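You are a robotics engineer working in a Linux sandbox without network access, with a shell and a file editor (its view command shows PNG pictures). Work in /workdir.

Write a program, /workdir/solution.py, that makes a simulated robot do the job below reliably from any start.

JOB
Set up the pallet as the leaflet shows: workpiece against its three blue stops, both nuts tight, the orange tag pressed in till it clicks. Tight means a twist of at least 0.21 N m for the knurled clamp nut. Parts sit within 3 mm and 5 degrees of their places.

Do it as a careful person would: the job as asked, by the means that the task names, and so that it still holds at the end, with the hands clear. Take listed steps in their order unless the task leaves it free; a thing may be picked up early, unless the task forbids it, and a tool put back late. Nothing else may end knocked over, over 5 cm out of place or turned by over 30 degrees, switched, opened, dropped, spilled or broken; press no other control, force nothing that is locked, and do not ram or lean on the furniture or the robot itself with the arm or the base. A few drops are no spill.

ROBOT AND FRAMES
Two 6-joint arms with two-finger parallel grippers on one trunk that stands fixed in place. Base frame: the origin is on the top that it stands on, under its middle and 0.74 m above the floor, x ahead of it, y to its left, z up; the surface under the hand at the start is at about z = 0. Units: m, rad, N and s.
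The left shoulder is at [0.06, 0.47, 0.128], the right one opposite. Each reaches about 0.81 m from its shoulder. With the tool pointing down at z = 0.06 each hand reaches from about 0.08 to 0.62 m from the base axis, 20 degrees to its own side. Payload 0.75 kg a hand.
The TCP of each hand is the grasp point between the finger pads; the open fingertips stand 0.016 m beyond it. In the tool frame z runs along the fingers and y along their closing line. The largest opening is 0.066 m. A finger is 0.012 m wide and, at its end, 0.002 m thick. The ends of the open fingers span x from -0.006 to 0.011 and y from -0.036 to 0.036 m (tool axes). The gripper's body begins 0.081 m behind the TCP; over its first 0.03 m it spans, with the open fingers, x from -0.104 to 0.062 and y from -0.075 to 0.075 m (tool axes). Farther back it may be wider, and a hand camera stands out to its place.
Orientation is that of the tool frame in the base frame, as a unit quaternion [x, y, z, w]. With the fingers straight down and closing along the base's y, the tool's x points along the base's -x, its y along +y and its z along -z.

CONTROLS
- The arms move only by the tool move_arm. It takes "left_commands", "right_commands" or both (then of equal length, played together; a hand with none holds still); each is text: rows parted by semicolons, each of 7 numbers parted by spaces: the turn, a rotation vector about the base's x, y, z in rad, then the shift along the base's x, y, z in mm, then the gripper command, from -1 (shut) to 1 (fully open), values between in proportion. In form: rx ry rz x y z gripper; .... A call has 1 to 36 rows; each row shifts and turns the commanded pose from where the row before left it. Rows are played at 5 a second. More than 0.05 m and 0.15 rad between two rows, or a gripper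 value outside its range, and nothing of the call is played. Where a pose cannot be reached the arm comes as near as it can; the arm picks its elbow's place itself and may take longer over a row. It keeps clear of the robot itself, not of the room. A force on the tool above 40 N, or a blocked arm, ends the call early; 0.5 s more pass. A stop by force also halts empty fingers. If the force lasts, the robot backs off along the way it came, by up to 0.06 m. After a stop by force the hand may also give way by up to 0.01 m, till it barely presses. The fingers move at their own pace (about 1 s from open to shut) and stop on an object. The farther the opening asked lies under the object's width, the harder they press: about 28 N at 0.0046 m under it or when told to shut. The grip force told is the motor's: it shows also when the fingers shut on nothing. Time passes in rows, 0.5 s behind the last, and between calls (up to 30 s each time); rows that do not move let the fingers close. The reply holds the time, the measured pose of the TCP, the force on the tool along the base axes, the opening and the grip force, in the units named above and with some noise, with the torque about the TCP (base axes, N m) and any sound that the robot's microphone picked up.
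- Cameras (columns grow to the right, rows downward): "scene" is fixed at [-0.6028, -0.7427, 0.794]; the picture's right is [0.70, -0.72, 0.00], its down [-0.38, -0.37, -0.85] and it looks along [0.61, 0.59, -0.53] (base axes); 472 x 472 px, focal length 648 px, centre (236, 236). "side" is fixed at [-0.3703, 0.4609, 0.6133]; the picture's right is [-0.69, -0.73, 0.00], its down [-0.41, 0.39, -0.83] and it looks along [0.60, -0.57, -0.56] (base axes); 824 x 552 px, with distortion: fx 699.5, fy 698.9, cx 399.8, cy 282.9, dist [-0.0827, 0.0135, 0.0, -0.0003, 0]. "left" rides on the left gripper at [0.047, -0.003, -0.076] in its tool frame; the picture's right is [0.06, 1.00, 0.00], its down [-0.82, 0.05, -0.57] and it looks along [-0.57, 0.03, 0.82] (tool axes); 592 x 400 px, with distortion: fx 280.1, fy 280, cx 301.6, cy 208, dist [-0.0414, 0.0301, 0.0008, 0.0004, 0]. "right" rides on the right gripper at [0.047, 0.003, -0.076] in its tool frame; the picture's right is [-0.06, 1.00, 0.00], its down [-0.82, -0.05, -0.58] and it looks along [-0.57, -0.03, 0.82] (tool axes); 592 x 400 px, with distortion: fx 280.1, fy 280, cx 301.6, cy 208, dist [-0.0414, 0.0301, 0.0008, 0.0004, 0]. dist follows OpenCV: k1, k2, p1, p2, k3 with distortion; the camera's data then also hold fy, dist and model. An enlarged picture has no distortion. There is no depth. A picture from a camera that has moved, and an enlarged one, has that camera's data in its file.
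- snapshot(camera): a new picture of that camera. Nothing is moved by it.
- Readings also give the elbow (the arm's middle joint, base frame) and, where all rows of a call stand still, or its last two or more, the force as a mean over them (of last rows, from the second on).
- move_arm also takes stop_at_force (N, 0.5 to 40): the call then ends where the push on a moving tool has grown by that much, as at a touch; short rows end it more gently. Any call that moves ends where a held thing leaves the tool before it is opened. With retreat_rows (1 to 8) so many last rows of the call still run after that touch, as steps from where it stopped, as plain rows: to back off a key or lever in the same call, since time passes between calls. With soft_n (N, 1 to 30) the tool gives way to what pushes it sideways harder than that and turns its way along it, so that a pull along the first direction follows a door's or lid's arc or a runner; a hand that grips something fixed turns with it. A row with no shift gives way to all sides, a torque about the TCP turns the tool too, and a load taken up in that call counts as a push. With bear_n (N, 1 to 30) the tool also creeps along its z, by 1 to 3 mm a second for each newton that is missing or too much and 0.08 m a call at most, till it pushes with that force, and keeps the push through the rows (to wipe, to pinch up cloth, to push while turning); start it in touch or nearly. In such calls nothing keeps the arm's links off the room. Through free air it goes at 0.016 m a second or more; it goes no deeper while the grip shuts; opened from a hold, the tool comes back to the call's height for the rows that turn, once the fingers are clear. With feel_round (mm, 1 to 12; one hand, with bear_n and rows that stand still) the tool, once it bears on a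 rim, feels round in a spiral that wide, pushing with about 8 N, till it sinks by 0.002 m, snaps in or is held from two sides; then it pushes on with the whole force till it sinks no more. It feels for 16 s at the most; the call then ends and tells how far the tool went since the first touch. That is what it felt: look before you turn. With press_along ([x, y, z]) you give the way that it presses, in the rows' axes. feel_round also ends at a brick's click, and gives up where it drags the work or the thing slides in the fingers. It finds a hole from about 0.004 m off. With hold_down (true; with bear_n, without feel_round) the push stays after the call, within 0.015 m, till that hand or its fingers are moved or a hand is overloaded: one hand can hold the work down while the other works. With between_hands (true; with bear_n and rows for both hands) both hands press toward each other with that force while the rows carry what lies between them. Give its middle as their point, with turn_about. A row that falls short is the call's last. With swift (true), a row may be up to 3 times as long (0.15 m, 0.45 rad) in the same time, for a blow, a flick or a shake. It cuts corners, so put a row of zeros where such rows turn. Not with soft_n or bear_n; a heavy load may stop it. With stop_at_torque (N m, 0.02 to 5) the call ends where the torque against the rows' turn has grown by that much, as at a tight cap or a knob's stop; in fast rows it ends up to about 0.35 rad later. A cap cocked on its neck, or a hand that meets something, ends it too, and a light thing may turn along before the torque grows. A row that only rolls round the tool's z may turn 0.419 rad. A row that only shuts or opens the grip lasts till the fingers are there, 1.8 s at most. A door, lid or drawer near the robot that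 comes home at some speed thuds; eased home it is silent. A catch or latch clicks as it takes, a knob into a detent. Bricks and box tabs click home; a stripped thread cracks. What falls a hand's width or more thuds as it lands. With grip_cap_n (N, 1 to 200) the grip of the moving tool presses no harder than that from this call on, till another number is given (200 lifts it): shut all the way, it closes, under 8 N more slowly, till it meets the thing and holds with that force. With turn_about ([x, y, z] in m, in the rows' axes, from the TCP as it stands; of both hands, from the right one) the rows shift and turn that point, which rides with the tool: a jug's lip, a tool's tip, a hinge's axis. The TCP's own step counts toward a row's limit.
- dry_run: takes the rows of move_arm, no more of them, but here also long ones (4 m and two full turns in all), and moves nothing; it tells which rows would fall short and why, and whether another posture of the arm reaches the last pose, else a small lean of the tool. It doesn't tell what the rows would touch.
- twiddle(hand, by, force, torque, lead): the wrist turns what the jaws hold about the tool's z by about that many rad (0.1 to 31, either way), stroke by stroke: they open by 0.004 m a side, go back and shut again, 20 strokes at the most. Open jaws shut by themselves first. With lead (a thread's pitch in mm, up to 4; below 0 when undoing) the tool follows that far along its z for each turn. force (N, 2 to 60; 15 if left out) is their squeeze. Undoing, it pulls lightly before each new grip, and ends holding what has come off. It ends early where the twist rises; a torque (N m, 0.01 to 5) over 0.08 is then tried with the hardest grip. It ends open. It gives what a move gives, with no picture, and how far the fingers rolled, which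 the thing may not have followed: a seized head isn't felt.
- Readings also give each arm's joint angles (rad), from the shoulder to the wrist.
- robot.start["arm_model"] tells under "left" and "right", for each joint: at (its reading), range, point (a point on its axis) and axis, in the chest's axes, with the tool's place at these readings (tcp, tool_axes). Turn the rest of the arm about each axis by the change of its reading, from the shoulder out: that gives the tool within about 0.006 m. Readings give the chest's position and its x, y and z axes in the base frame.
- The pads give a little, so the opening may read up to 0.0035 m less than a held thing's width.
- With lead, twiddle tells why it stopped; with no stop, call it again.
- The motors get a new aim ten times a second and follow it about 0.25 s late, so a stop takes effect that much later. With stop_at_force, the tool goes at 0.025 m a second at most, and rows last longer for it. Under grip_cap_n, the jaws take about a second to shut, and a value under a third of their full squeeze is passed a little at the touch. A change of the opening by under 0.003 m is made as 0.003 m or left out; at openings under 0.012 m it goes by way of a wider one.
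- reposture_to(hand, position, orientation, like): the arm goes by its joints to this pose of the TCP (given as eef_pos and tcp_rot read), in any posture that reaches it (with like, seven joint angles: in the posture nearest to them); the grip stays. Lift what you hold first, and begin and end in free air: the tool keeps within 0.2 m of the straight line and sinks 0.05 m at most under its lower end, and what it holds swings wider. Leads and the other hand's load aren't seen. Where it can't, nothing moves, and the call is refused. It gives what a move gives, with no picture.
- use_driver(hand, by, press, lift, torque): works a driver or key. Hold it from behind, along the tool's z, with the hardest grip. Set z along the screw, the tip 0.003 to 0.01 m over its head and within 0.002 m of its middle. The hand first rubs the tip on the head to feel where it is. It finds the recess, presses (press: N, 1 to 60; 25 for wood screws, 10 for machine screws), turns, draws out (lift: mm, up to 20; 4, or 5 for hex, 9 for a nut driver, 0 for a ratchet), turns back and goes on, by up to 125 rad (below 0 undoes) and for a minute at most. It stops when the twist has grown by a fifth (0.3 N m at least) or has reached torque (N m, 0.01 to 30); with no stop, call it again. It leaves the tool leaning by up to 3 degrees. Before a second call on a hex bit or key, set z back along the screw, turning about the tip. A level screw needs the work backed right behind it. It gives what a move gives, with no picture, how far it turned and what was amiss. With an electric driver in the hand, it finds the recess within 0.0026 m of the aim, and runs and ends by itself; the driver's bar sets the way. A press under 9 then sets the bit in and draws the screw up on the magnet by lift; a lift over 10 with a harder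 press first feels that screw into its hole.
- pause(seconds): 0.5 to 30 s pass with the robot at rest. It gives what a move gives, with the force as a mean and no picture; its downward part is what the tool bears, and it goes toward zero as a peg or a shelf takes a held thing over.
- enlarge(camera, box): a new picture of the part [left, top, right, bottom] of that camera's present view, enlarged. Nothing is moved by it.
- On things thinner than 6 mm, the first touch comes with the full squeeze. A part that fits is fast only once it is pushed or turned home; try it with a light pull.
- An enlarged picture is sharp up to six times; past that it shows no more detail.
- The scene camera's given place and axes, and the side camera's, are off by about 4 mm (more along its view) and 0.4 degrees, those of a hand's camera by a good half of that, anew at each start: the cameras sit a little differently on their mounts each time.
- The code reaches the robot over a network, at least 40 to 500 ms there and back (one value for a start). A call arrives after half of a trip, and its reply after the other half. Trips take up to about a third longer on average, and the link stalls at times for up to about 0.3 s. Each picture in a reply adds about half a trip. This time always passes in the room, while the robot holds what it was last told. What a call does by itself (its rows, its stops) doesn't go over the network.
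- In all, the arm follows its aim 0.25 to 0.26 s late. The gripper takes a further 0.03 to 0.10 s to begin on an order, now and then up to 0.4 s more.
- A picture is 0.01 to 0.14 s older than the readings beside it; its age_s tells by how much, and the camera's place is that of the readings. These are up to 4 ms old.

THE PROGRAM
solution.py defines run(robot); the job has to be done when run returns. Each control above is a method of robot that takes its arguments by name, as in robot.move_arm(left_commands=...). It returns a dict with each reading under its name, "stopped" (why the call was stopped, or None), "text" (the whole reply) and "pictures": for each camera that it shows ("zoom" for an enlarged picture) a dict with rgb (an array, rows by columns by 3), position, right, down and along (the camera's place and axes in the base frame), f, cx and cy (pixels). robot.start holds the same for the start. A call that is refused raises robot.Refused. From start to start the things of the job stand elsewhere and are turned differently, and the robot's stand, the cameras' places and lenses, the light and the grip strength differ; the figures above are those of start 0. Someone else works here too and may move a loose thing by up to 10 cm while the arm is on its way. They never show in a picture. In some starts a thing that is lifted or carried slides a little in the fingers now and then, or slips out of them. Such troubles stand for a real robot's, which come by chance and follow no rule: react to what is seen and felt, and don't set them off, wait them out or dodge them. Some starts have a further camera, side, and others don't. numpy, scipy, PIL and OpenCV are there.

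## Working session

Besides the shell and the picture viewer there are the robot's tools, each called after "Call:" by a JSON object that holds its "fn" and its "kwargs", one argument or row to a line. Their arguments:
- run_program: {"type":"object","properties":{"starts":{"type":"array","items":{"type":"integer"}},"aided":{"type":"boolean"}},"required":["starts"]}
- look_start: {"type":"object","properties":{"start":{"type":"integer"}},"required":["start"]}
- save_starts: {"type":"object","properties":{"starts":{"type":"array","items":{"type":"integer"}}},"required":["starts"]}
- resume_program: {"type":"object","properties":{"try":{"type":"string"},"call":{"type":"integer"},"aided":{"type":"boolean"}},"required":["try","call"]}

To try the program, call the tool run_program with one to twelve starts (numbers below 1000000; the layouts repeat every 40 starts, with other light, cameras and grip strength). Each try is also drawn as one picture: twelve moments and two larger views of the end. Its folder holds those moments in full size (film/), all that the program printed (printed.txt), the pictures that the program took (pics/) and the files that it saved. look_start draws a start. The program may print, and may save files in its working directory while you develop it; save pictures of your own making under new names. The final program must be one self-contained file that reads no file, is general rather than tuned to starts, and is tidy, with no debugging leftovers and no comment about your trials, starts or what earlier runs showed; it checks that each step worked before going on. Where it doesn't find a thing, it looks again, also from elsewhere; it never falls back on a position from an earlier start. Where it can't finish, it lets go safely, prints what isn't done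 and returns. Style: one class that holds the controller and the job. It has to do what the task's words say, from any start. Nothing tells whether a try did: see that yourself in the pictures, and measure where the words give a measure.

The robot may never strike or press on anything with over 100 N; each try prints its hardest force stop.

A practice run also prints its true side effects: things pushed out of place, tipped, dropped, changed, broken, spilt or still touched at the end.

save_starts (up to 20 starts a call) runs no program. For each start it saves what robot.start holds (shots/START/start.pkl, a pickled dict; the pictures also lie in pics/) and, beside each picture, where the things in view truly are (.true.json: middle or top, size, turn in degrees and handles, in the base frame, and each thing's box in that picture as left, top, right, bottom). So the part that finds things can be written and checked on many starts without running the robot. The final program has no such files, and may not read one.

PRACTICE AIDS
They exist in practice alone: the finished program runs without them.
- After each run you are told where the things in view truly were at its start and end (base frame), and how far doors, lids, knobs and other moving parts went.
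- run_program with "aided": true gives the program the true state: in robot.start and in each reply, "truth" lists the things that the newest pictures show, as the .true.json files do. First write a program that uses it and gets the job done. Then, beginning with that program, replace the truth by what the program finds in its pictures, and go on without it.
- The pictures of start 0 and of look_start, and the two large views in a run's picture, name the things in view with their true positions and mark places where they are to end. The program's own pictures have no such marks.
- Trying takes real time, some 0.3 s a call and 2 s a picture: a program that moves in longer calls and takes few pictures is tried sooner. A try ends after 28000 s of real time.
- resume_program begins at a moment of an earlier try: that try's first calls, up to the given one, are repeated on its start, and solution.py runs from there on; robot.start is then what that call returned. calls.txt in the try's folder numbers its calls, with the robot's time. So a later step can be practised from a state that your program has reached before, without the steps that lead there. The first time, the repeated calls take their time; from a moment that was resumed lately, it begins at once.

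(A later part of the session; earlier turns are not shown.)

```bash
cd /workdir && ls && wc -l src/*.py && cat dev/mk.sh
```

```text
dev
pics
runs
shots
solution.py
src
start0
   204 src/m1_geom.py
   178 src/m2_shapes.py
   136 src/m3_things.py
   295 src/m4_sight.py
   118 src/m5_room.py
   192 src/m6_find.py
   401 src/m8_job.py
   551 src/m9_steps.py
  2075 total
#!/bin/bash
# usage: mk.sh extra.py ...   -> solution.py
cd /workdir; cat src/m*.py "$@" > solution.py; python3 -c "import ast;ast.parse(open('solution.py').read())"
```

```bash
cd /workdir && cat src/m8_job.py
```

```text
# ---------------------------------------------------------------- the controller and the job

PARKED = np.array([0.4, 0.03, 1.25, 0, 1.85, 0])
ZONES = {"left": ((10, 320), (50, 300)), "right": ((10, 320), (-360, -140))}
MIDDLE = ((80, 250), (-130, 50))
MEETING_ROOM = (160, -140, 110), (300, 140, 250)
HANDOVER_COST, DETOUR_COST = 3.0, 14.0
THREAD_LEAD = 1.5 / (2 * np.pi)  # for each radian
AMPLE_TWIST, LEAST_TWIST = 0.34, 0.28  # N m as read, which includes 0.05 of the wrist's friction
TRIES_PER_STEP = 14


class PalletJob:
    """Drives both arms and sets up the pallet."""

    def __init__(self, robot):
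        self.robot, self.dice, self.clicked = robot, np.random.default_rng(0), False
        self.arms = [Record(name=name, plain=linkage(mirror), links=linkage(mirror), held=None,
                            grip=FULL_GAP, way=np.zeros(6), bias=np.zeros(3), sightings=[],
                            tints=[], barred=[], home=forward(linkage(mirror), PARKED))
                     for name, mirror in (("left", -1), ("right", 1))]
        self.read(robot.start)
        for arm in self.arms:
            picture = robot.start["pictures"][arm.name]
            arm.lens = pose((inverse(arm.reading) @ camera_of(picture))[:3, :3],
                            LENS_PLACE * [1, arm.plain.mirror, 1])
            arm.focal, arm.centre = picture["f"], np.array([picture["cx"], picture["cy"]])
            arm.command = tool_pose(arm.reading[:3, 3] + 8 * Z, 0)
        self.body, self.models = robot_body(), part_shapes()
        self.leaflet = Record(model=leaflet_shape(720), pose=along(X, 310))
        self.pallet, self.pallet_model, self.trays = None, pallet_shape(), []
        self.parts, self.clutter, self.last_seen, self.unsearched = [], [], {}, []
        self.steps = [Record(**vars(step), part=None, done=False, tries=0) for step in STEPS]

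    # ------------------------------------------------------------ what is where

    def read(self, reply):
        self.reply = reply
        self.clicked |= any(word in str(reply.get("heard")) for word in ("snap", "click"))
        for arm in self.arms:
            turned_as = forward(arm.plain, np.delete(reply[arm.name + "_joint angles"], 2))
            self.note(arm, pose(turned_as[:3, :3],
                                np.array(reply[arm.name + "_eef_pos"]) * 1000 + arm.bias))
            arm.gap = reply[arm.name + "_finger_gap"] * 1000

    @staticmethod
    def note(arm, reading):
        arm.reading, arm.joints = reading, joints_for(arm.plain, reading)
        arm.tool = forward(arm.links, arm.joints)
        if arm.held:
            arm.held.pose = arm.tool @ arm.hold

    def other(self, arm):
        return self.arms[arm is self.arms[0]]

    def tall_things(self):
        return [self.body[0], self.leaflet]

    def boards(self):
        return self.trays + [self.pallet] * bool(self.pallet)

    def things(self, *but):
        things = self.body + [self.leaflet] + self.boards() + self.parts + self.clutter
        return [thing for thing in things if all(thing is not left_out for left_out in but)]

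    def surroundings(self, arm, *but):
        other = self.other(arm)
        return self.things(*but) + [Record(model=hand_shape(round(other.gap)), pose=other.tool)]

    def loose_parts(self):
        return [part for part in self.parts if all(part is not step.part for step in self.steps)]

    def missing(self):
        """The names of the parts that are nowhere known, each as often as it lacks."""
        names = [step.name for step in self.steps]
        for part in self.parts:
            names.remove(part.model.name)
        return names

    def lose(self, part):
        """Notes that the part is no longer where it was thought to be."""
        self.parts = [known for known in self.parts if known is not part]
        self.last_seen[part.model.name] = heart(part)
        self.unsearched.append(part)
        LOG('lost', part.model.name, heart(part))
        for arm in self.arms:
            arm.held = None if arm.held is part else arm.held
        for step in self.steps:
            if step.part is part:
                step.part, step.done = None, False

    def move_pallet(self, frame):
        for part in [step.part for step in self.steps if step.part] + [self.pallet]:
            part.pose = frame @ inverse(self.pallet.pose) @ part.pose

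    def free_room(self, arm, tools, hand, things, enough):
        """For each tool pose, how far the hand stays from the things; below 0 if out of reach."""
        room = np.minimum(lowest(hand, tools), enough)
        room[self.ease(arm, tools) < 0] = -1
        fair = room > 0
        room[fair] = np.minimum(room[fair], clearance(hand, tools[fair], things, enough))
        return room

    def ease(self, arm, tools):
        return leeway(arm.links, joints_for(arm.links, tools), self.tall_things())

    # ------------------------------------------------------------ moving

    def send(self, arm, commands, most_turn=0.149, **options):
        """Plays one row for each commanded pose."""
        for first in range(0, len(commands), 36):
            rows = []
            for command in commands[first:first + 36]:
                step = step_between(arm.command, command)
                step /= max(1, norm(step[:3]) / most_turn, norm(step[3:]) / 49)
                arm.command = nudged(arm.command, step)
                rows.append(" ".join(f"{value:.6f}" for value in (*step, arm.grip / 33 - 1)))
            self.read(self.robot.move_arm(**{arm.name + "_commands": ";".join(rows)}, **options))
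            barred = "out of reach" in self.reply["text"]
            arm.barred += [arm.tool] * barred
            if barred or self.reply["stopped"]:
                arm.command = aim_for(arm.plain, arm.joints)
                raise Mishap(f"{arm.name} arm: {self.reply['stopped'] or 'out of reach'}")

    def play(self, arm, path, pace=1.0, trust=1.0, **options):
        """Takes the arm along a path of joint angles, allowing for its sag and friction. In free
        air, where it ends tells how far off its command is."""
        steps = step_between(forward(arm.plain, path[:-1]), forward(arm.plain, path[1:]))
        marks = np.r_[0, np.cumsum(np.maximum(norm(steps[:, :3], axis=1) / 0.13,
                                              norm(steps[:, 3:], axis=1) / 42))] / pace
        shares = [1.0] if marks[-1] < 0.25 else [0.5] + [1] * int(marks[-1]) + [0.5, 0.15]
        commands, turned_at = [], arm.joints
        for mark_now in np.cumsum(shares) / np.sum(shares) * marks[-1]:
            joints = np.array([np.interp(mark_now, marks, column) for column in path.T])
            moved = abs(joints - turned_at) > 0.0012
            arm.way = np.where(moved, np.sign(joints - turned_at), arm.way)
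            turned_at = np.where(moved, joints, turned_at)
            commands.append(aim_for(arm.plain, joints, arm.way))
        self.send(arm, commands + commands[-1:] * (2 if pace < 1 else 1), **options)
        error = step_between(arm.command, aim_for(arm.plain, arm.joints, arm.way))
        if trust and (norm(error[:3]) > 0.25 or norm(error[3:]) > 35):
            raise Mishap(f"the {arm.name} arm fell short")
        arm.command = nudged(arm.command, error * trust)

    def glide(self, arm, goal, pace=0.5, trust=0.8, **options):
        """A short straight move."""
        self.play(arm, joints_for(arm.links, straight(arm.tool, goal, 6)), pace, trust, **options)

    def settle(self, arm, goal, slack=0.6):
        """Shifts the tool to the goal's position, without turning it."""
        for attempt in range(6):
            miss = goal[:3, 3] - arm.tool[:3, 3]
            if norm(miss * [1, 1, 0.4]) < slack + attempt / 20:
                break
            self.glide(arm, shift(miss) @ arm.tool, trust=0.6)
            if norm(np.multiply(self.reply[arm.name + "_ft_force"], (1, 1, 0.8))) > 13:
                raise Mishap(f"something is in the way of the {arm.name} hand")

    def bear(self, arm, touch, force):
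        """Goes on to where it expects a touch, and pushes there with just this force."""
        joints = joints_for(arm.links, touch)
        pushing = joints + lead_for(arm.links, joints, force)
        self.play(arm, np.array([arm.joints, joints, pushing]), pace=0.12, trust=0)

    def roll(self, arm, angle, pace=0.41, **options):
        """Turns the tool about its own axis by the wrist's last joint alone."""
        angles = np.linspace(0, angle, 2 + int(abs(angle) / pace))
        self.send(arm, list(arm.command @ about(Z, np.r_[angles[1:], angle, angle])), 0.418, **options)

    def set_grip(self, arm, gap):
        arm.grip = gap
        self.send(arm, [arm.command])

    def route(self, arm, goal):
        """A path of joint angles to the goal that keeps clear of all things, or None."""
        hand, things = hand_shape(round(max(arm.gap, arm.grip))), self.surroundings(arm, arm.held)
        low = 110 if arm.held and clearance(arm.held.model, arm.held.pose, things)[0] < 1 else 0
        for attempt, height in enumerate([low, 110, 150, 200] + [low, 110, 150] * 20):
            first, last = (raised(end, max(height - end[2, 3], 0)) for end in (arm.tool, goal))
            start, end = joints_for(arm.links, np.array([first, last]))
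            drawn_in = self.dice.uniform(0, 0.7) * (attempt % 2)
            detour = self.dice.normal((0, -drawn_in, drawn_in - 0.25, 0, 0.1, 0), 0.15) * (attempt > 3)
            shares = np.linspace(0, 1, 30)[:, None]
            timing = shares if attempt < 30 else np.clip(2 * shares - self.dice.integers(2, size=6), 0, 1)
            path = np.vstack([joints_for(arm.links, straight(arm.tool, first, 5)),
                              start + (end - start) * timing + detour * np.sin(np.pi * shares),
                              joints_for(arm.links, straight(last, goal, 5))])
            ease, tools = leeway(arm.links, path, self.tall_things()), forward(arm.links, path)
            if ease.min() > min(ease[0], ease[-1], 0) - 0.01:
                floor = 0 if self.parts else 90
                room = np.minimum(clearance(hand, tools, things), lowest(hand, tools) - floor)
                if arm.held:
                    room = np.minimum(room, clearance(arm.held.model, tools @ arm.hold, things))
                ends = [norm(tools[:, :3, 3] - tools[k, :3, 3], axis=1) / 5 + room[k] for k in (0, -1)]
                if room[-1] > -1 and np.all(room > np.minimum(np.minimum(*ends), 18 - attempt / 7) - 3):
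                    return path
        return None

    def travel(self, arm, goal):
        path = self.route(arm, goal)
        if path is None:
            raise Mishap(f"no clear way for the {arm.name} arm")
        self.play(arm, path)

    def park(self, arm):
        if norm(step_between(arm.tool, arm.home) * np.repeat([100, 1], 3)) > 30:
            self.travel(arm, arm.home)

    # ------------------------------------------------------------ looking

    def look(self, arm, points=None):
        """A view from the hand's camera, enlarged round the points if any are given."""
        if points is None:
            picture = self.robot.snapshot(camera=arm.name)["pictures"][arm.name]
        else:
            pixels, depth = project(self.outlook(arm, arm.tool), points)
            size = np.array([592, 400])
            half = size / 2 * np.clip(max(*np.ptp(pixels, axis=0) / size * 1.3, 45 / depth.mean()),
                                      0.2, 1)
            middle = np.clip((pixels.min(axis=0) + pixels.max(axis=0)) / 2, half, size - half)
            picture = self.robot.enlarge(camera=arm.name, box=[
                int(edge) for edge in np.r_[middle - half, middle + half]])["pictures"]["zoom"]
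        view = view_of(picture, arm.tints, points is not None)
        reading = view.pose @ inverse(arm.lens)
        arm.bias = arm.bias + (reading - arm.reading)[:3, 3] / 3
        self.note(arm, reading)
        view.arm, view.joints, view.pose = arm, arm.joints, self.outlook(arm, arm.tool).pose
        view.labels[covered(view, arm.tool, hand_shape(round(arm.gap)).pieces[:4], 0.012)] = HIDDEN
        return view

    @staticmethod
    def outlook(arm, tool):
        """What the hand's camera would have before it with the tool at this pose."""
        return Record(pose=tool @ arm.links.mount @ arm.lens, focal=arm.focal, centre=arm.centre)

    def viewpoints(self, arm, targets, count, distance):
        """Tool poses from which the targets are seen well and from many sides, in a short round."""
        yaw, slant, far = self.dice.uniform((-np.pi, 15 * DEG, 0.85), (np.pi, 45 * DEG, 1.2),
                                            (700, 3)).T
        sight = np.c_[np.sin(slant) * np.cos(yaw), np.sin(slant) * np.sin(yaw), -np.cos(slant)]
        eyes = targets[self.dice.integers(len(targets), size=700)] - sight * far[:, None] * distance
        tools = tool_pose(eyes, yaw, 18 * DEG - slant) @ shift(-arm.lens[:3, 3])
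        tools = tools[lowest(hand_shape(FULL_GAP), tools) > (80 if self.parts else 115)]
        tools = tools[(self.ease(arm, tools) > 0.1) & (tools[:, 0, 3] > -100)]
        tools = tools[self.free_room(arm, tools, hand_shape(FULL_GAP), self.things(), 35.0) > 30]
        cameras = self.outlook(arm, tools).pose
        local = carry(inverse(cameras), targets)
        across, down = np.moveaxis(local[..., :2] / np.maximum(local[..., 2:], 1), -1, 0)
        worth = ((abs(across) < 0.95) & (down > -0.66) & (down < np.where(abs(across) < 0.2, 0.2, -0.26))
                 ) * np.minimum(1, distance * 1.1 / norm(local, axis=-1)) ** 2
        rays, wanted, chosen = unit(targets - cameras[:, None, :3, 3]), worth.copy(), []
        for _ in range(min(count, len(tools))):
            best = np.argmax(wanted.sum(axis=1))
            alike = np.exp(-(angle_between(rays, rays[best]) / 0.6) ** 2)
            wanted *= 1 - worth[best] * (0.4 + 0.6 * alike)
            wanted[best] = 0
            chosen.append(tools[best])
        return sorted(chosen, key=lambda tool: -np.copysign(1, arm.joints[5])
                      * joints_for(arm.links, tool)[5])

    def tour(self, arm, targets, count, distance=240):
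        """Views of the targets from many sides."""
        self.park(self.other(arm))
        views, arm.grip = [], FULL_GAP
        for tool in self.viewpoints(arm, targets, count, distance):
            path = self.route(arm, tool)
            if path is not None:
                self.play(arm, path)
                views.append(self.look(arm))
        return views

    def refit(self, arm, part, spread, view=None):
        """Corrects the part's pose by a close look, and tells whether it fits the picture.
        Bare metal shows less of its outline than the rest."""
        view = view or self.look(arm, carry(part.pose, part.model.points))
        expected, scale = part.pose, view.focal / project(view, heart(part))[1]
        for firmness, reaches in ((spread + stiffness([1e-3] * 3 + [99] * 3), (3.5, 2.5, 1.5, 1)),
                                  (spread, (0.9, 0.7, 0.5, 0.5))):
            fit([view], [part], [(part, expected, firmness)], self.surroundings(arm, part),
                [max(2, round(reach * scale)) for reach in reaches])
        part.agreement = agreement(part, [view], [view.labels])
        LOG('refit', part.model.name, round(part.support, 2), round(part.agreement, 2), round(part.shown / scale),
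            step_between(expected, part.pose) * [57, 57, 57, 1, 1, 1])
        fits = part.support > max(0.35 if part.model.colour == METAL else 0.45, 0.25 - part.agreement)
        part.pose = part.pose if fits else expected
        return fits

    def pallet_as_seen(self, arm):
        """The pallet's pose as this arm's camera has it from here."""
        view, seen = self.look(arm), Record(model=self.pallet.model, pose=self.pallet.pose)
        fit([view], [seen], [(seen, seen.pose, stiffness([0.01] * 3 + [3] * 3))],
            self.things(self.pallet), (8, 4, 2, 2))
        LOG('pallet', round(seen.support, 2), round(seen.shown), step_between(self.pallet.pose, seen.pose) * [57, 57, 57, 1, 1, 1])
        if seen.support < 0.55:
            seen = pallet_in(view, self.pallet_model) or seen
        if seen.support < 0.45 or not resembles(self.pallet.pose, seen.pose, 45 * DEG):
            raise Mishap("the pallet is not where it was")
        if norm((seen.pose - self.pallet.pose)[:2, 3]) > 2:
            self.move_pallet(levelled(seen.pose, PALLET_TOP))
        return seen.pose

    # ------------------------------------------------------------ finding

    def sight_pallet(self, view, seen):
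        """Notes where the camera truly was, from the pose at which it has seen the pallet."""
        true = Record(**{**vars(view), "pose": self.pallet.pose @ inverse(seen) @ view.pose})
        firmness = fit([true], [self.pallet], [(true, true.pose, stiffness([0.05] * 3 + [20] * 3))],
                       reaches=(2,))
        doubt = 3 * np.linalg.inv(firmness) + np.diag(np.repeat([0.0005, 0.3], 3) ** 2)
        view.arm.sightings.append((view.joints, true.pose,
                                   np.linalg.cholesky(np.linalg.inv(doubt)).T))

    def find_pallet(self, views):
        """Finds the pallet where most views agree that it is, and learns how the arms are off."""
        found = [(view, seen.pose) for view in views if (seen := pallet_in(view, self.pallet_model))]
        frames = np.array([frame for _, frame in found])
        for view, frame in sorted(found, key=lambda pair: -resembles(pair[1], frames).sum()):
            self.pallet = self.pallet or Record(model=self.pallet_model,
                                                pose=levelled(frame, PALLET_TOP))
            if resembles(self.pallet.pose, frame):
                self.sight_pallet(view, frame)
        if min(len(arm.sightings) for arm in self.arms) < 3:
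            raise Mishap("the pallet was not seen well enough")
        self.pallet.pose = calibrate(self.arms) @ self.pallet.pose
        for arm in self.arms:
            self.note(arm, arm.reading)
        for view in views:
            view.pose = self.outlook(view.arm, forward(view.arm.links, view.joints)).pose

    def survey(self):
        """Looks over the bench with both hands, and finds all that is on it."""
        views, self.pallet, self.trays = [], None, []
        for arm in self.arms:
            arm.sightings = []
            views += self.tour(arm, patch(MIDDLE), 5) + self.tour(arm, patch(ZONES[arm.name]), 7)
        self.park(self.arms[1])
        self.find_pallet(views)
        scene = view_of(self.robot.snapshot(camera="scene")["pictures"]["scene"], [])
        self.leaflet = find_leaflet(views + [scene]) or self.leaflet
        trays = [find_tray(model, side, views) for model, side in zip(tray_shapes(), (1, -1))]
        self.trays = [tray for tray in trays if tray]
        self.add_parts(views)
        self.views = views

    def add_parts(self, views):
        for part in find_parts([self.models[name] for name in self.missing()], views, self.things(),
                               PALLET_TOP + STUD_TOP if self.parts else 50):
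            part.pose, part.sure = rested(part, self.boards()), part.pose[2, 2] > 0.99
            self.parts.append(part)
            LOG('found', part.model.name, heart(part), part.pose[:3, 2], round(part.support, 2), round(part.agreement, 2))

    def search(self, centre, reach, doubted=None):
        """Looks over a square of the bench and brings the list of parts up to date. Parts that
        are fitted are doubted only if nothing is missing that might cover them."""
        targets = patch(np.clip([centre[:2] - reach, centre[:2] + reach], *BENCH).T)
        views, count = [], 4 + reach // 40
        for arm in sorted(self.arms, key=lambda arm: arm.plain.mirror * centre[1]):
            near = targets[targets[:, 1] * arm.plain.mirror < 60]
            if len(near) > 8 and (len(views) < 3 or reach > 150):
                views += self.tour(arm, near, count, 190 if reach < 50 else 240)
        if not views:
            raise Mishap("no place to look from")
        for part in self.loose_parts() if doubted or self.missing() else self.parts:
            others = self.things(part)
            showing = [views[k] for k in views_on(heart(part), views, others)]
            amiss = len(showing) > 1 and agreement(part, showing, [v.labels for v in showing]) < -0.2
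            if part is doubted or amiss and not traced(part, views, others):
                self.lose(part)
        self.add_parts(views)
        if doubted and doubted.model.name in self.missing() and traced(doubted, views, self.things()):
            LOG('traced', doubted.model.name, heart(doubted), doubted.support)
            self.parts.append(doubted)
            self.unsearched = [part for part in self.unsearched if part is not doubted]
        for name in sorted({"workpiece", "washer"}.intersection(self.missing())):
            fallen = find_fallen(self.models[name], self.pallet, views, self.things())
            self.parts += [fallen] * bool(fallen)
        self.unsearched = [part for part in self.unsearched if part.model.name in self.missing()]

    def look_closely(self, centre, doubted):
        """Finds out from several sides how a part lies."""
        self.search(centre, 15, doubted)
        for part in self.loose_parts():
            part.sure |= norm(heart(part) - centre) < 40

    def find(self, name):
        """The loose parts of this name. If none is known, it looks for them, ever more widely.
        What was lost lately is sought first, as it may lie in the way."""
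        while self.unsearched:
            lost = self.unsearched.pop()
            self.search(heart(lost), 110, lost)
        for reach in (0, 220, 450):
            if reach:
                self.search(self.last_seen.get(name, BENCH.mean(axis=0)), reach)
            parts = [part for part in self.loose_parts() if part.model.name == name]
            if parts:
                return parts
        self.clutter = []
        self.next_step().tries += 3
        raise Mishap(f"no {name} is to be seen")
```

```bash
cd /workdir && sed -n 1,300p src/m9_steps.py
```

```text
    # ------------------------------------------------------------ choosing grasps

    def rate(self, arm, tools, widths, part, spare=0.0):
        """What each tool pose costs for its lean and its lack of room; infinite if it can't be,
        or if the arm has less leeway than is to be spared."""
        tilt, cost = angle_between(tools[:, :3, 2], -Z), np.full(len(tools), np.inf)
        widths = np.broadcast_to(widths, len(tools))
        for width in np.unique(widths):
            index = np.nonzero((widths == width) & (tilt < 52 * DEG)
                               & (abs(tools[:, 2, 1]) < 0.35))[0]
            hand, as_read = gripping_hand(width), forward(arm.plain, joints_for(arm.links, tools[index]))
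            room = np.minimum(self.free_room(arm, tools[index], hand, self.things(part), 12.0),
                              clearance(hand, as_read, self.body) - 4)
            index, room = index[room > 0.7], room[room > 0.7]
            ease = np.min([self.ease(arm, poses) for poses in (
                tools[index], raised(tools[index], 45), backed(tools[index], 45))], axis=0)
            cost[index] = np.where(ease < spare, np.inf, 0.06 / (abs(ease) + 0.02) + 5 / room + (
                tilt[index] / (25 * DEG)) ** 2 + 10 * abs(tools[index, 2, 1]))
        sight = carry(inverse(self.pallet.pose) @ tools, SIGHT_LINE)
        cost += 2.5 * (distance_to(self.pallet.model.pieces[1:], sight).min(axis=1) < 6)
        return cost + sum(20 * resembles(barred, tools, 15 * DEG, 45) for barred in arm.barred)

    def rate_places(self, arm, step, tools, widths, part, spare=0.0):
        """The same for tool poses in the pallet's frame with which a part is set in its place. The
        camera should have the pallet before it."""
        offsets = [step.drop * Z] + [BESIDE_STOPS] * (step.name == "workpiece")
        off_pallet = distance_to(self.pallet.model.pieces[:1], carry(tools, 40 * X) * [1, 1, 0])
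        return np.mean([self.rate(arm, self.pallet.pose @ shift(offset) @ tools, widths, part, spare)
                        for offset in offsets], axis=0) + np.maximum(off_pallet, 0) / 20

    def whim(self, step, count):
        """Chance costs, so that a step that has failed is not tried the same way again."""
        return self.dice.uniform(0, 0.01 + min(step.tries, 3), count)

    def placing_costs(self, arm, part, step):
        """For each grasp, what it costs to put the part in its place with it. A grasp that won't
        do is charged for a further handover, the more the less it points along the part."""
        grasps = part.model.grasps
        least = np.full(len(grasps.kinds), np.inf)
        np.minimum.at(least, grasps.kinds, self.rate_places(
            arm, step, step.place @ grasps.poses, grasps.widths, part, spare=0.1))
        return grasps.costs + np.minimum(least[grasps.kinds],
                                         DETOUR_COST + 2 * angle_between(grasps.poses[:, :3, 2], -Z))

    def meeting(self, giver, grasps):
        """The cost and the pose of a part at which two hands can both have their grasps on it."""
        frames = pose(Rotation.from_quat(self.dice.normal(size=(6000, 4))).as_matrix(),
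                      self.dice.uniform(*MEETING_ROOM, (6000, 3)))
        ease, arms = np.full(len(frames), 0.5), (giver, self.other(giver))
        for arm, grasp in zip(arms, grasps):
            for back in (0, 60):
                ease = np.minimum(ease, self.ease(arm, frames @ backed(grasp, back)))
                frames, ease = frames[ease > 0.08], ease[ease > 0.08]
        if not len(frames):
            return np.inf, None
        joints = [joints_for(arm.links, frames @ grasp) for arm, grasp in zip(arms, grasps)]
        links = [link_points(arm.links, angles) for arm, angles in zip(arms, joints)]
        cost = 0.2 / ease + (frames[:, 2, 3] - 120) / 100 + abs(np.array(joints)[..., 3]).sum(0) / 3
        cost[norm(links[0][:, None] - links[1][:, :, None], axis=-1).min(axis=(1, 2)) < 130] = np.inf
        for k in np.argsort(cost)[:20]:
            if all(self.free_room(arm, backed(frames[k] @ grasp, [0, 60]), hand_shape(FULL_GAP),
                                  self.things(giver.held), 30.0).min() > 25 for arm, grasp in zip(arms, grasps)):
                return cost[k], frames[k]
        return np.inf, None

    def takeover(self, giver, model, grasp, width, costs):
        """The best way for the other hand to take a part that is held with this grasp."""
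        grasps, best = model.grasps, Record(cost=np.inf)
        index = np.nonzero(angle_between(grasps.poses[:, :3, 2], grasp[:3, 2]) > 55 * DEG)[0]
        index = index[np.argsort(costs[index], kind="stable")[:600]]
        room = np.zeros(len(index))
        for own in np.unique(grasps.widths):
            alike = grasps.widths[index] == own
            room[alike] = room_between(grasps.poses[index[alike]], own, grasp, width)
        index, totals = index[room > 2], (costs[index] + 12 / (room + 1e-6))[room > 2]
        hand = Record(model=hand_shape(round(width)), pose=grasp)
        totals += [6 * hidden(carry(backed(tool, 20), LENS_PLACE), model.points, [hand]).mean()
                   for tool in grasps.poses[index]]
        for k in np.argsort(totals)[:8]:
            if totals[k] + 1 < best.cost:
                cost, frame = self.meeting(giver, (grasp, grasps.poses[index[k]]))
                if totals[k] + cost < best.cost:
                    best = Record(cost=totals[k] + cost, meeting=frame,
                                  grasp=grasps.poses[index[k]], width=grasps.widths[index[k]])
        return best

    def choose_grasp(self, parts, step):
        """The part, arm and grasp that lead to the place most easily, by a handover if need be."""
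        model, options = parts[0].model, []
        placing = {arm.name: self.placing_costs(arm, parts[0], step) for arm in self.arms}
        for part in parts:
            for arm in self.arms:
                taking = self.rate(arm, part.pose @ model.grasps.poses, model.grasps.widths, part)
                taking += self.whim(step, len(taking))
                order = np.argsort(taking)
                for k in order[np.unique(model.grasps.kinds[order], return_index=True)[1]]:
                    options.append(Record(part=part, arm=arm, grasp=model.grasps.poses[k],
                                          width=model.grasps.widths[k], cost=taking[k] + placing[arm.name][k],
                                          taking=taking[k] + model.grasps.costs[k] + HANDOVER_COST))
        best = min(options, key=lambda option: option.cost)
        for option in sorted(options, key=lambda option: option.taking)[:10]:
            costs = placing[self.other(option.arm).name]
            if option.taking + costs.min() + 2 < best.cost:
                option.cost = option.taking + self.takeover(option.arm, model, option.grasp,
                                                            option.width, costs).cost
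                best = min(best, option, key=lambda option: option.cost)
        return best if np.isfinite(best.cost) else self.pinch(parts[0])

    def pinch(self, part):
        """A grasp at whatever angle, good enough to lift a part out of a tight spot."""
        yaw, lean, aside, depth = self.dice.uniform((-np.pi, -0.6, -1, 1.5), (np.pi, 0.6, 1, 6),
                                                    (2500, 4)).T
        model, axis = part.model, X if part.model.flat else Z
        aside *= max(np.ptp(model.points @ axis) / 2 - 5, 0)
        tools = tool_pose(carry(part.pose, model.centre + np.outer(aside, axis)), yaw, lean)
        tools = tools @ shift(np.outer(depth, Z) - FINGERTIP)
        points = self.dice.permutation(model.edges.points)[:900]
        x, y, z = np.moveaxis(carry(inverse(tools) @ part.pose, points) - FINGERTIP, -1, 0)
        between = np.array([abs(x - 1) < 7 - 0.3 * z, abs(x - 1) < 2]) & (z < 0)
        low, high = np.where(between, y, 99).min(axis=2), np.where(between, y, -99).max(axis=2)
        (spans, cores), tools = high - low, tools @ along(Y, (low + high)[0] / 2)
        widths = np.clip(2 * np.round(spans / 2), 8, 60)
        costs = np.array([self.rate(arm, tools, widths, part) for arm in self.arms])
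        costs += np.where((cores > 8) & (spans < 61),
                          abs(aside) / 5 + 12 / depth + spans - cores, np.inf)
        if np.isinf(costs.min()):
            self.lose(part)
            self.clutter.append(part)
            raise Mishap(f"no way to take what looks like a {model.name}")
        arm, k = np.unravel_index(costs.argmin(), costs.shape)
        return Record(part=part, arm=self.arms[arm], grasp=inverse(part.pose) @ tools[k],
                      width=widths[k], cost=np.inf)

    def placement(self, arm, step):
        """The cost of the best way to set the held part in its place, and the part's pose then."""
        places = step.place @ about(Z, np.arange(0, 360, 360 if arm.held.model.flat else 10) * DEG)
        costs = self.rate_places(arm, step, raised(places, 1.5) @ inverse(arm.hold), arm.width, arm.held)
        best = np.argmin(costs + self.whim(step, len(costs)))
        return costs[best], places[best]

    def stance(self, tools, width, part):
        """The arm that is best at one of these tool poses, and that pose."""
        costs = np.array([self.rate(arm, tools, width, part) for arm in self.arms])
        if np.isinf(costs.min()):
            raise Mishap(f"no way to reach the {part.model.name}")
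        arm, index = np.unravel_index(costs.argmin(), costs.shape)
        self.park(self.other(self.arms[arm]))
        return self.arms[arm], tools[index]

    # ------------------------------------------------------------ taking

    def opening(self, arm, tool, width, part):
        """An opening that shares the room round the part between both sides of the fingers."""
        room = self.free_room(arm, tool[None], gripping_hand(width), self.surroundings(arm, part), 12.0)[0]
        return min(width + 7 + np.clip(2 * room - 4, 0, 9), FULL_GAP)

    def grip(self, arm, part, grasp, width, give=5):
        """Brings the open fingers round the part, looking on the way, and shuts them on it."""
        giver = self.other(arm) if self.other(arm).held is part else None
        if giver:
            spread = stiffness([0.05, 0.05, 1e-3, 4, 4, 4], part.pose)
        else:
            spread = stiffness([1e-3, 1e-3, 0.1, 3, 3, 0.3])
        spread += unspun(part)
        opening = self.opening(arm, part.pose @ grasp, width, part)
        self.set_grip(arm, opening)
        self.travel(arm, backed(part.pose @ grasp, 55 if giver else 45))
        for back in (20, 0):
            view = self.look(arm, carry(part.pose, part.model.points))
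            fits = self.refit(arm, part, spread, view)
            if giver and not fits:
                part.pose = seek(part.model, part.pose, np.repeat([0.05, 6], 3), [view], [view.labels])
                fits = self.refit(arm, part, spread, view)
            if not fits:
                if not giver:
                    self.lose(part)
                raise Mishap(f"the {part.model.name} is not where it was")
            if giver:
                giver.hold = inverse(giver.tool) @ part.pose
            self.glide(arm, backed(part.pose @ grasp, back))
        self.settle(arm, part.pose @ grasp, 0.8)
        self.set_grip(arm, 0)
        LOG('grip', arm.name, part.model.name, width, arm.gap, opening)
        if not max(width - give, 5) < arm.gap < width + 2:
            self.set_grip(arm, opening)
            part.sure = False
            raise Mishap(f"the {part.model.name} is not in the grip")
        arm.held, arm.hold, arm.width = part, inverse(arm.tool) @ part.pose, width
        arm.hold[1, 3] -= carry(arm.hold @ grasp, FINGERTIP)[1]

    def weigh_hold(self, arm, guess, view=None):
        """How well a hold near the guess fits the picture, or 0 if none does; and that hold."""
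        part, arm.hold, arm.held.pose = arm.held, guess, arm.tool @ guess
        spread = stiffness([0.01, 0.02, 0.01, 0.5, 0.5, 0.5], arm.tool) + unspun(part)
        return self.refit(arm, part, spread, view) * part.support, inverse(arm.tool) @ part.pose

    def see_hold(self, arm):
        """Sees how the part sits in the fingers, and tells whether that could be made out. It is
        taken to have swung only if that fits clearly better."""
        part, hold, pivot = arm.held, arm.hold, shift(FINGERTIP - 5 * Z)
        if arm.gap < 5:
            self.lose(part)
            raise Mishap(f"the {part.model.name} has slipped out")
        view = self.look(arm, carry(part.pose, part.model.points))
        swings = pivot @ about(Y, sorted(np.arange(-90, 91, 10) * DEG, key=abs)) @ inverse(pivot) @ hold
        fits = [self.weigh_hold(arm, guess, view) for guess in swings[:5]]
        if max(support for support, _ in fits) < 0.6:
            view = self.look(arm)
            found = seek(part.model, arm.tool @ swings, np.repeat([0.03, 4], 3), [view], [view.labels])
            fits.append(self.weigh_hold(arm, inverse(arm.tool) @ found))
        support, best = max(fits, key=lambda fit: fit[0] and fit[0] + 0.12 * (fit is fits[0]))
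        arm.hold = best if support else hold
        part.pose = arm.tool @ arm.hold
        LOG('hold', arm.hold[:3, 3], arm.hold[:3, 2], np.array([fit[0] for fit in fits]))
        return support > 0

    def check_hold(self, arm):
        if not self.see_hold(arm):
            raise Mishap(f"the {arm.held.model.name} is not to be made out in the fingers")

    def let_go(self, arm):
        """Opens the fingers, undoes any spring of the arm, and backs out."""
        part, arm.held, tool = arm.held, None, arm.tool
        self.set_grip(arm, self.opening(arm, tool, arm.width, part))
        self.settle(arm, tool, 1.5)
        self.glide(arm, backed(arm.tool, 35), trust=0.5)

    def fetch(self, step):
        """Picks up a part for the step, one that is astray on the pallet first, and tells the
        arm that has it; or None if such a part is in its place already."""
        for _ in range(6):
            parts = self.find(step.name)
            astray = [part for part in parts if rests_on(part, self.pallet)]
            for part in astray:
                if part.sure and sits_right(step, inverse(self.pallet.pose) @ part.pose):
                    step.part = part
                    return None
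            unsure = [Record(part=part) for part in astray if not part.sure]
            choice = unsure[0] if unsure else self.choose_grasp(astray or parts, step)
            if not choice.part.sure:
                self.look_closely(heart(choice.part), choice.part)
                continue
            LOG('choice', choice.arm.name, round(choice.cost, 1), choice.grasp[:3, 2:].T, (choice.part.pose @ choice.grasp)[:3, 2:].T)
            arm, makeshift = choice.arm, np.isinf(choice.cost)
            self.park(self.other(arm))
            self.grip(arm, choice.part, choice.grasp, choice.width, 40 if makeshift else 5)
            self.glide(arm, raised(arm.tool, 40), trust=0.5)
            if not makeshift:
                self.check_hold(arm)
                return arm
            self.put_down(arm)
        raise Mishap(f"can't get hold of a {step.name}")

    def hand_over(self, giver, way):
        part, taker = giver.held, self.other(giver)
        LOG('handover', round(way.cost, 1), way.meeting[:3, 3], way.grasp[:3, 2:].T)
        self.park(taker)
        self.travel(giver, way.meeting @ inverse(giver.hold))
        self.check_hold(giver)
        self.grip(taker, part, way.grasp, way.width)
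        self.let_go(giver)
        self.park(giver)
        self.check_hold(taker)
        return taker

    def put_down(self, arm):
        """Sets what the hand holds down on a free spot of the bench, and sees how it lies."""
        part, hand, things = arm.held, hand_shape(FULL_GAP), self.things(arm.held)
        low = arm.tool if arm.tool[2, 2] < -np.cos(40 * DEG) else swung(arm.tool, -Z)
        height = low[2, 3] + 2 - min(lowest(hand, low), lowest(part.model, low @ arm.hold))
        spots = self.dice.uniform((20, -380, -np.pi), (340, 380, np.pi), (1200, 3))
        tools = pose(about(Z, spots[:, 2])[:, :3, :3] @ low[:3, :3], at_height(spots[:, :2], height))
        room = np.min([clearance(hand, tools, things, 45.0), 150 * self.ease(arm, tools),
                       clearance(part.model, tools @ arm.hold, things, 45.0),
                       150 * self.ease(arm, raised(tools, 50))], axis=0)
        tool = tools[room.argmax()]
        LOG('putdown', tool[:3, 3], room.max())
        self.park(self.other(arm))
        self.travel(arm, raised(tool, 45))
        with suppress(Mishap):
            self.glide(arm, tool, pace=0.2, trust=0, stop_at_force=12)
        self.let_go(arm)
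        self.look_closely(carry(tool, FINGERTIP), part)

    # ------------------------------------------------------------ fitting

    def hover(self, arm, place, rim, offset=np.zeros(3)):
        """Brings the held part to just above the rim; tells the tool's pose at the part's place."""
        lead_in = -rim * Z * (rim == 12)
        for height in (7, 3):
            seat = carry(self.pallet_as_seen(arm) @ place, lead_in)
            goal = shift(seat + offset - carry(arm.held.pose, lead_in)) @ arm.tool
            self.settle(arm, raised(goal, rim + height), height / 6)
        return goal

    def bring(self, arm, place, rim):
        """Carries the held part high over its place, looks, and brings it down upright."""
        self.park(self.other(arm))
        self.travel(arm, raised(self.pallet.pose @ place @ inverse(arm.hold),
```

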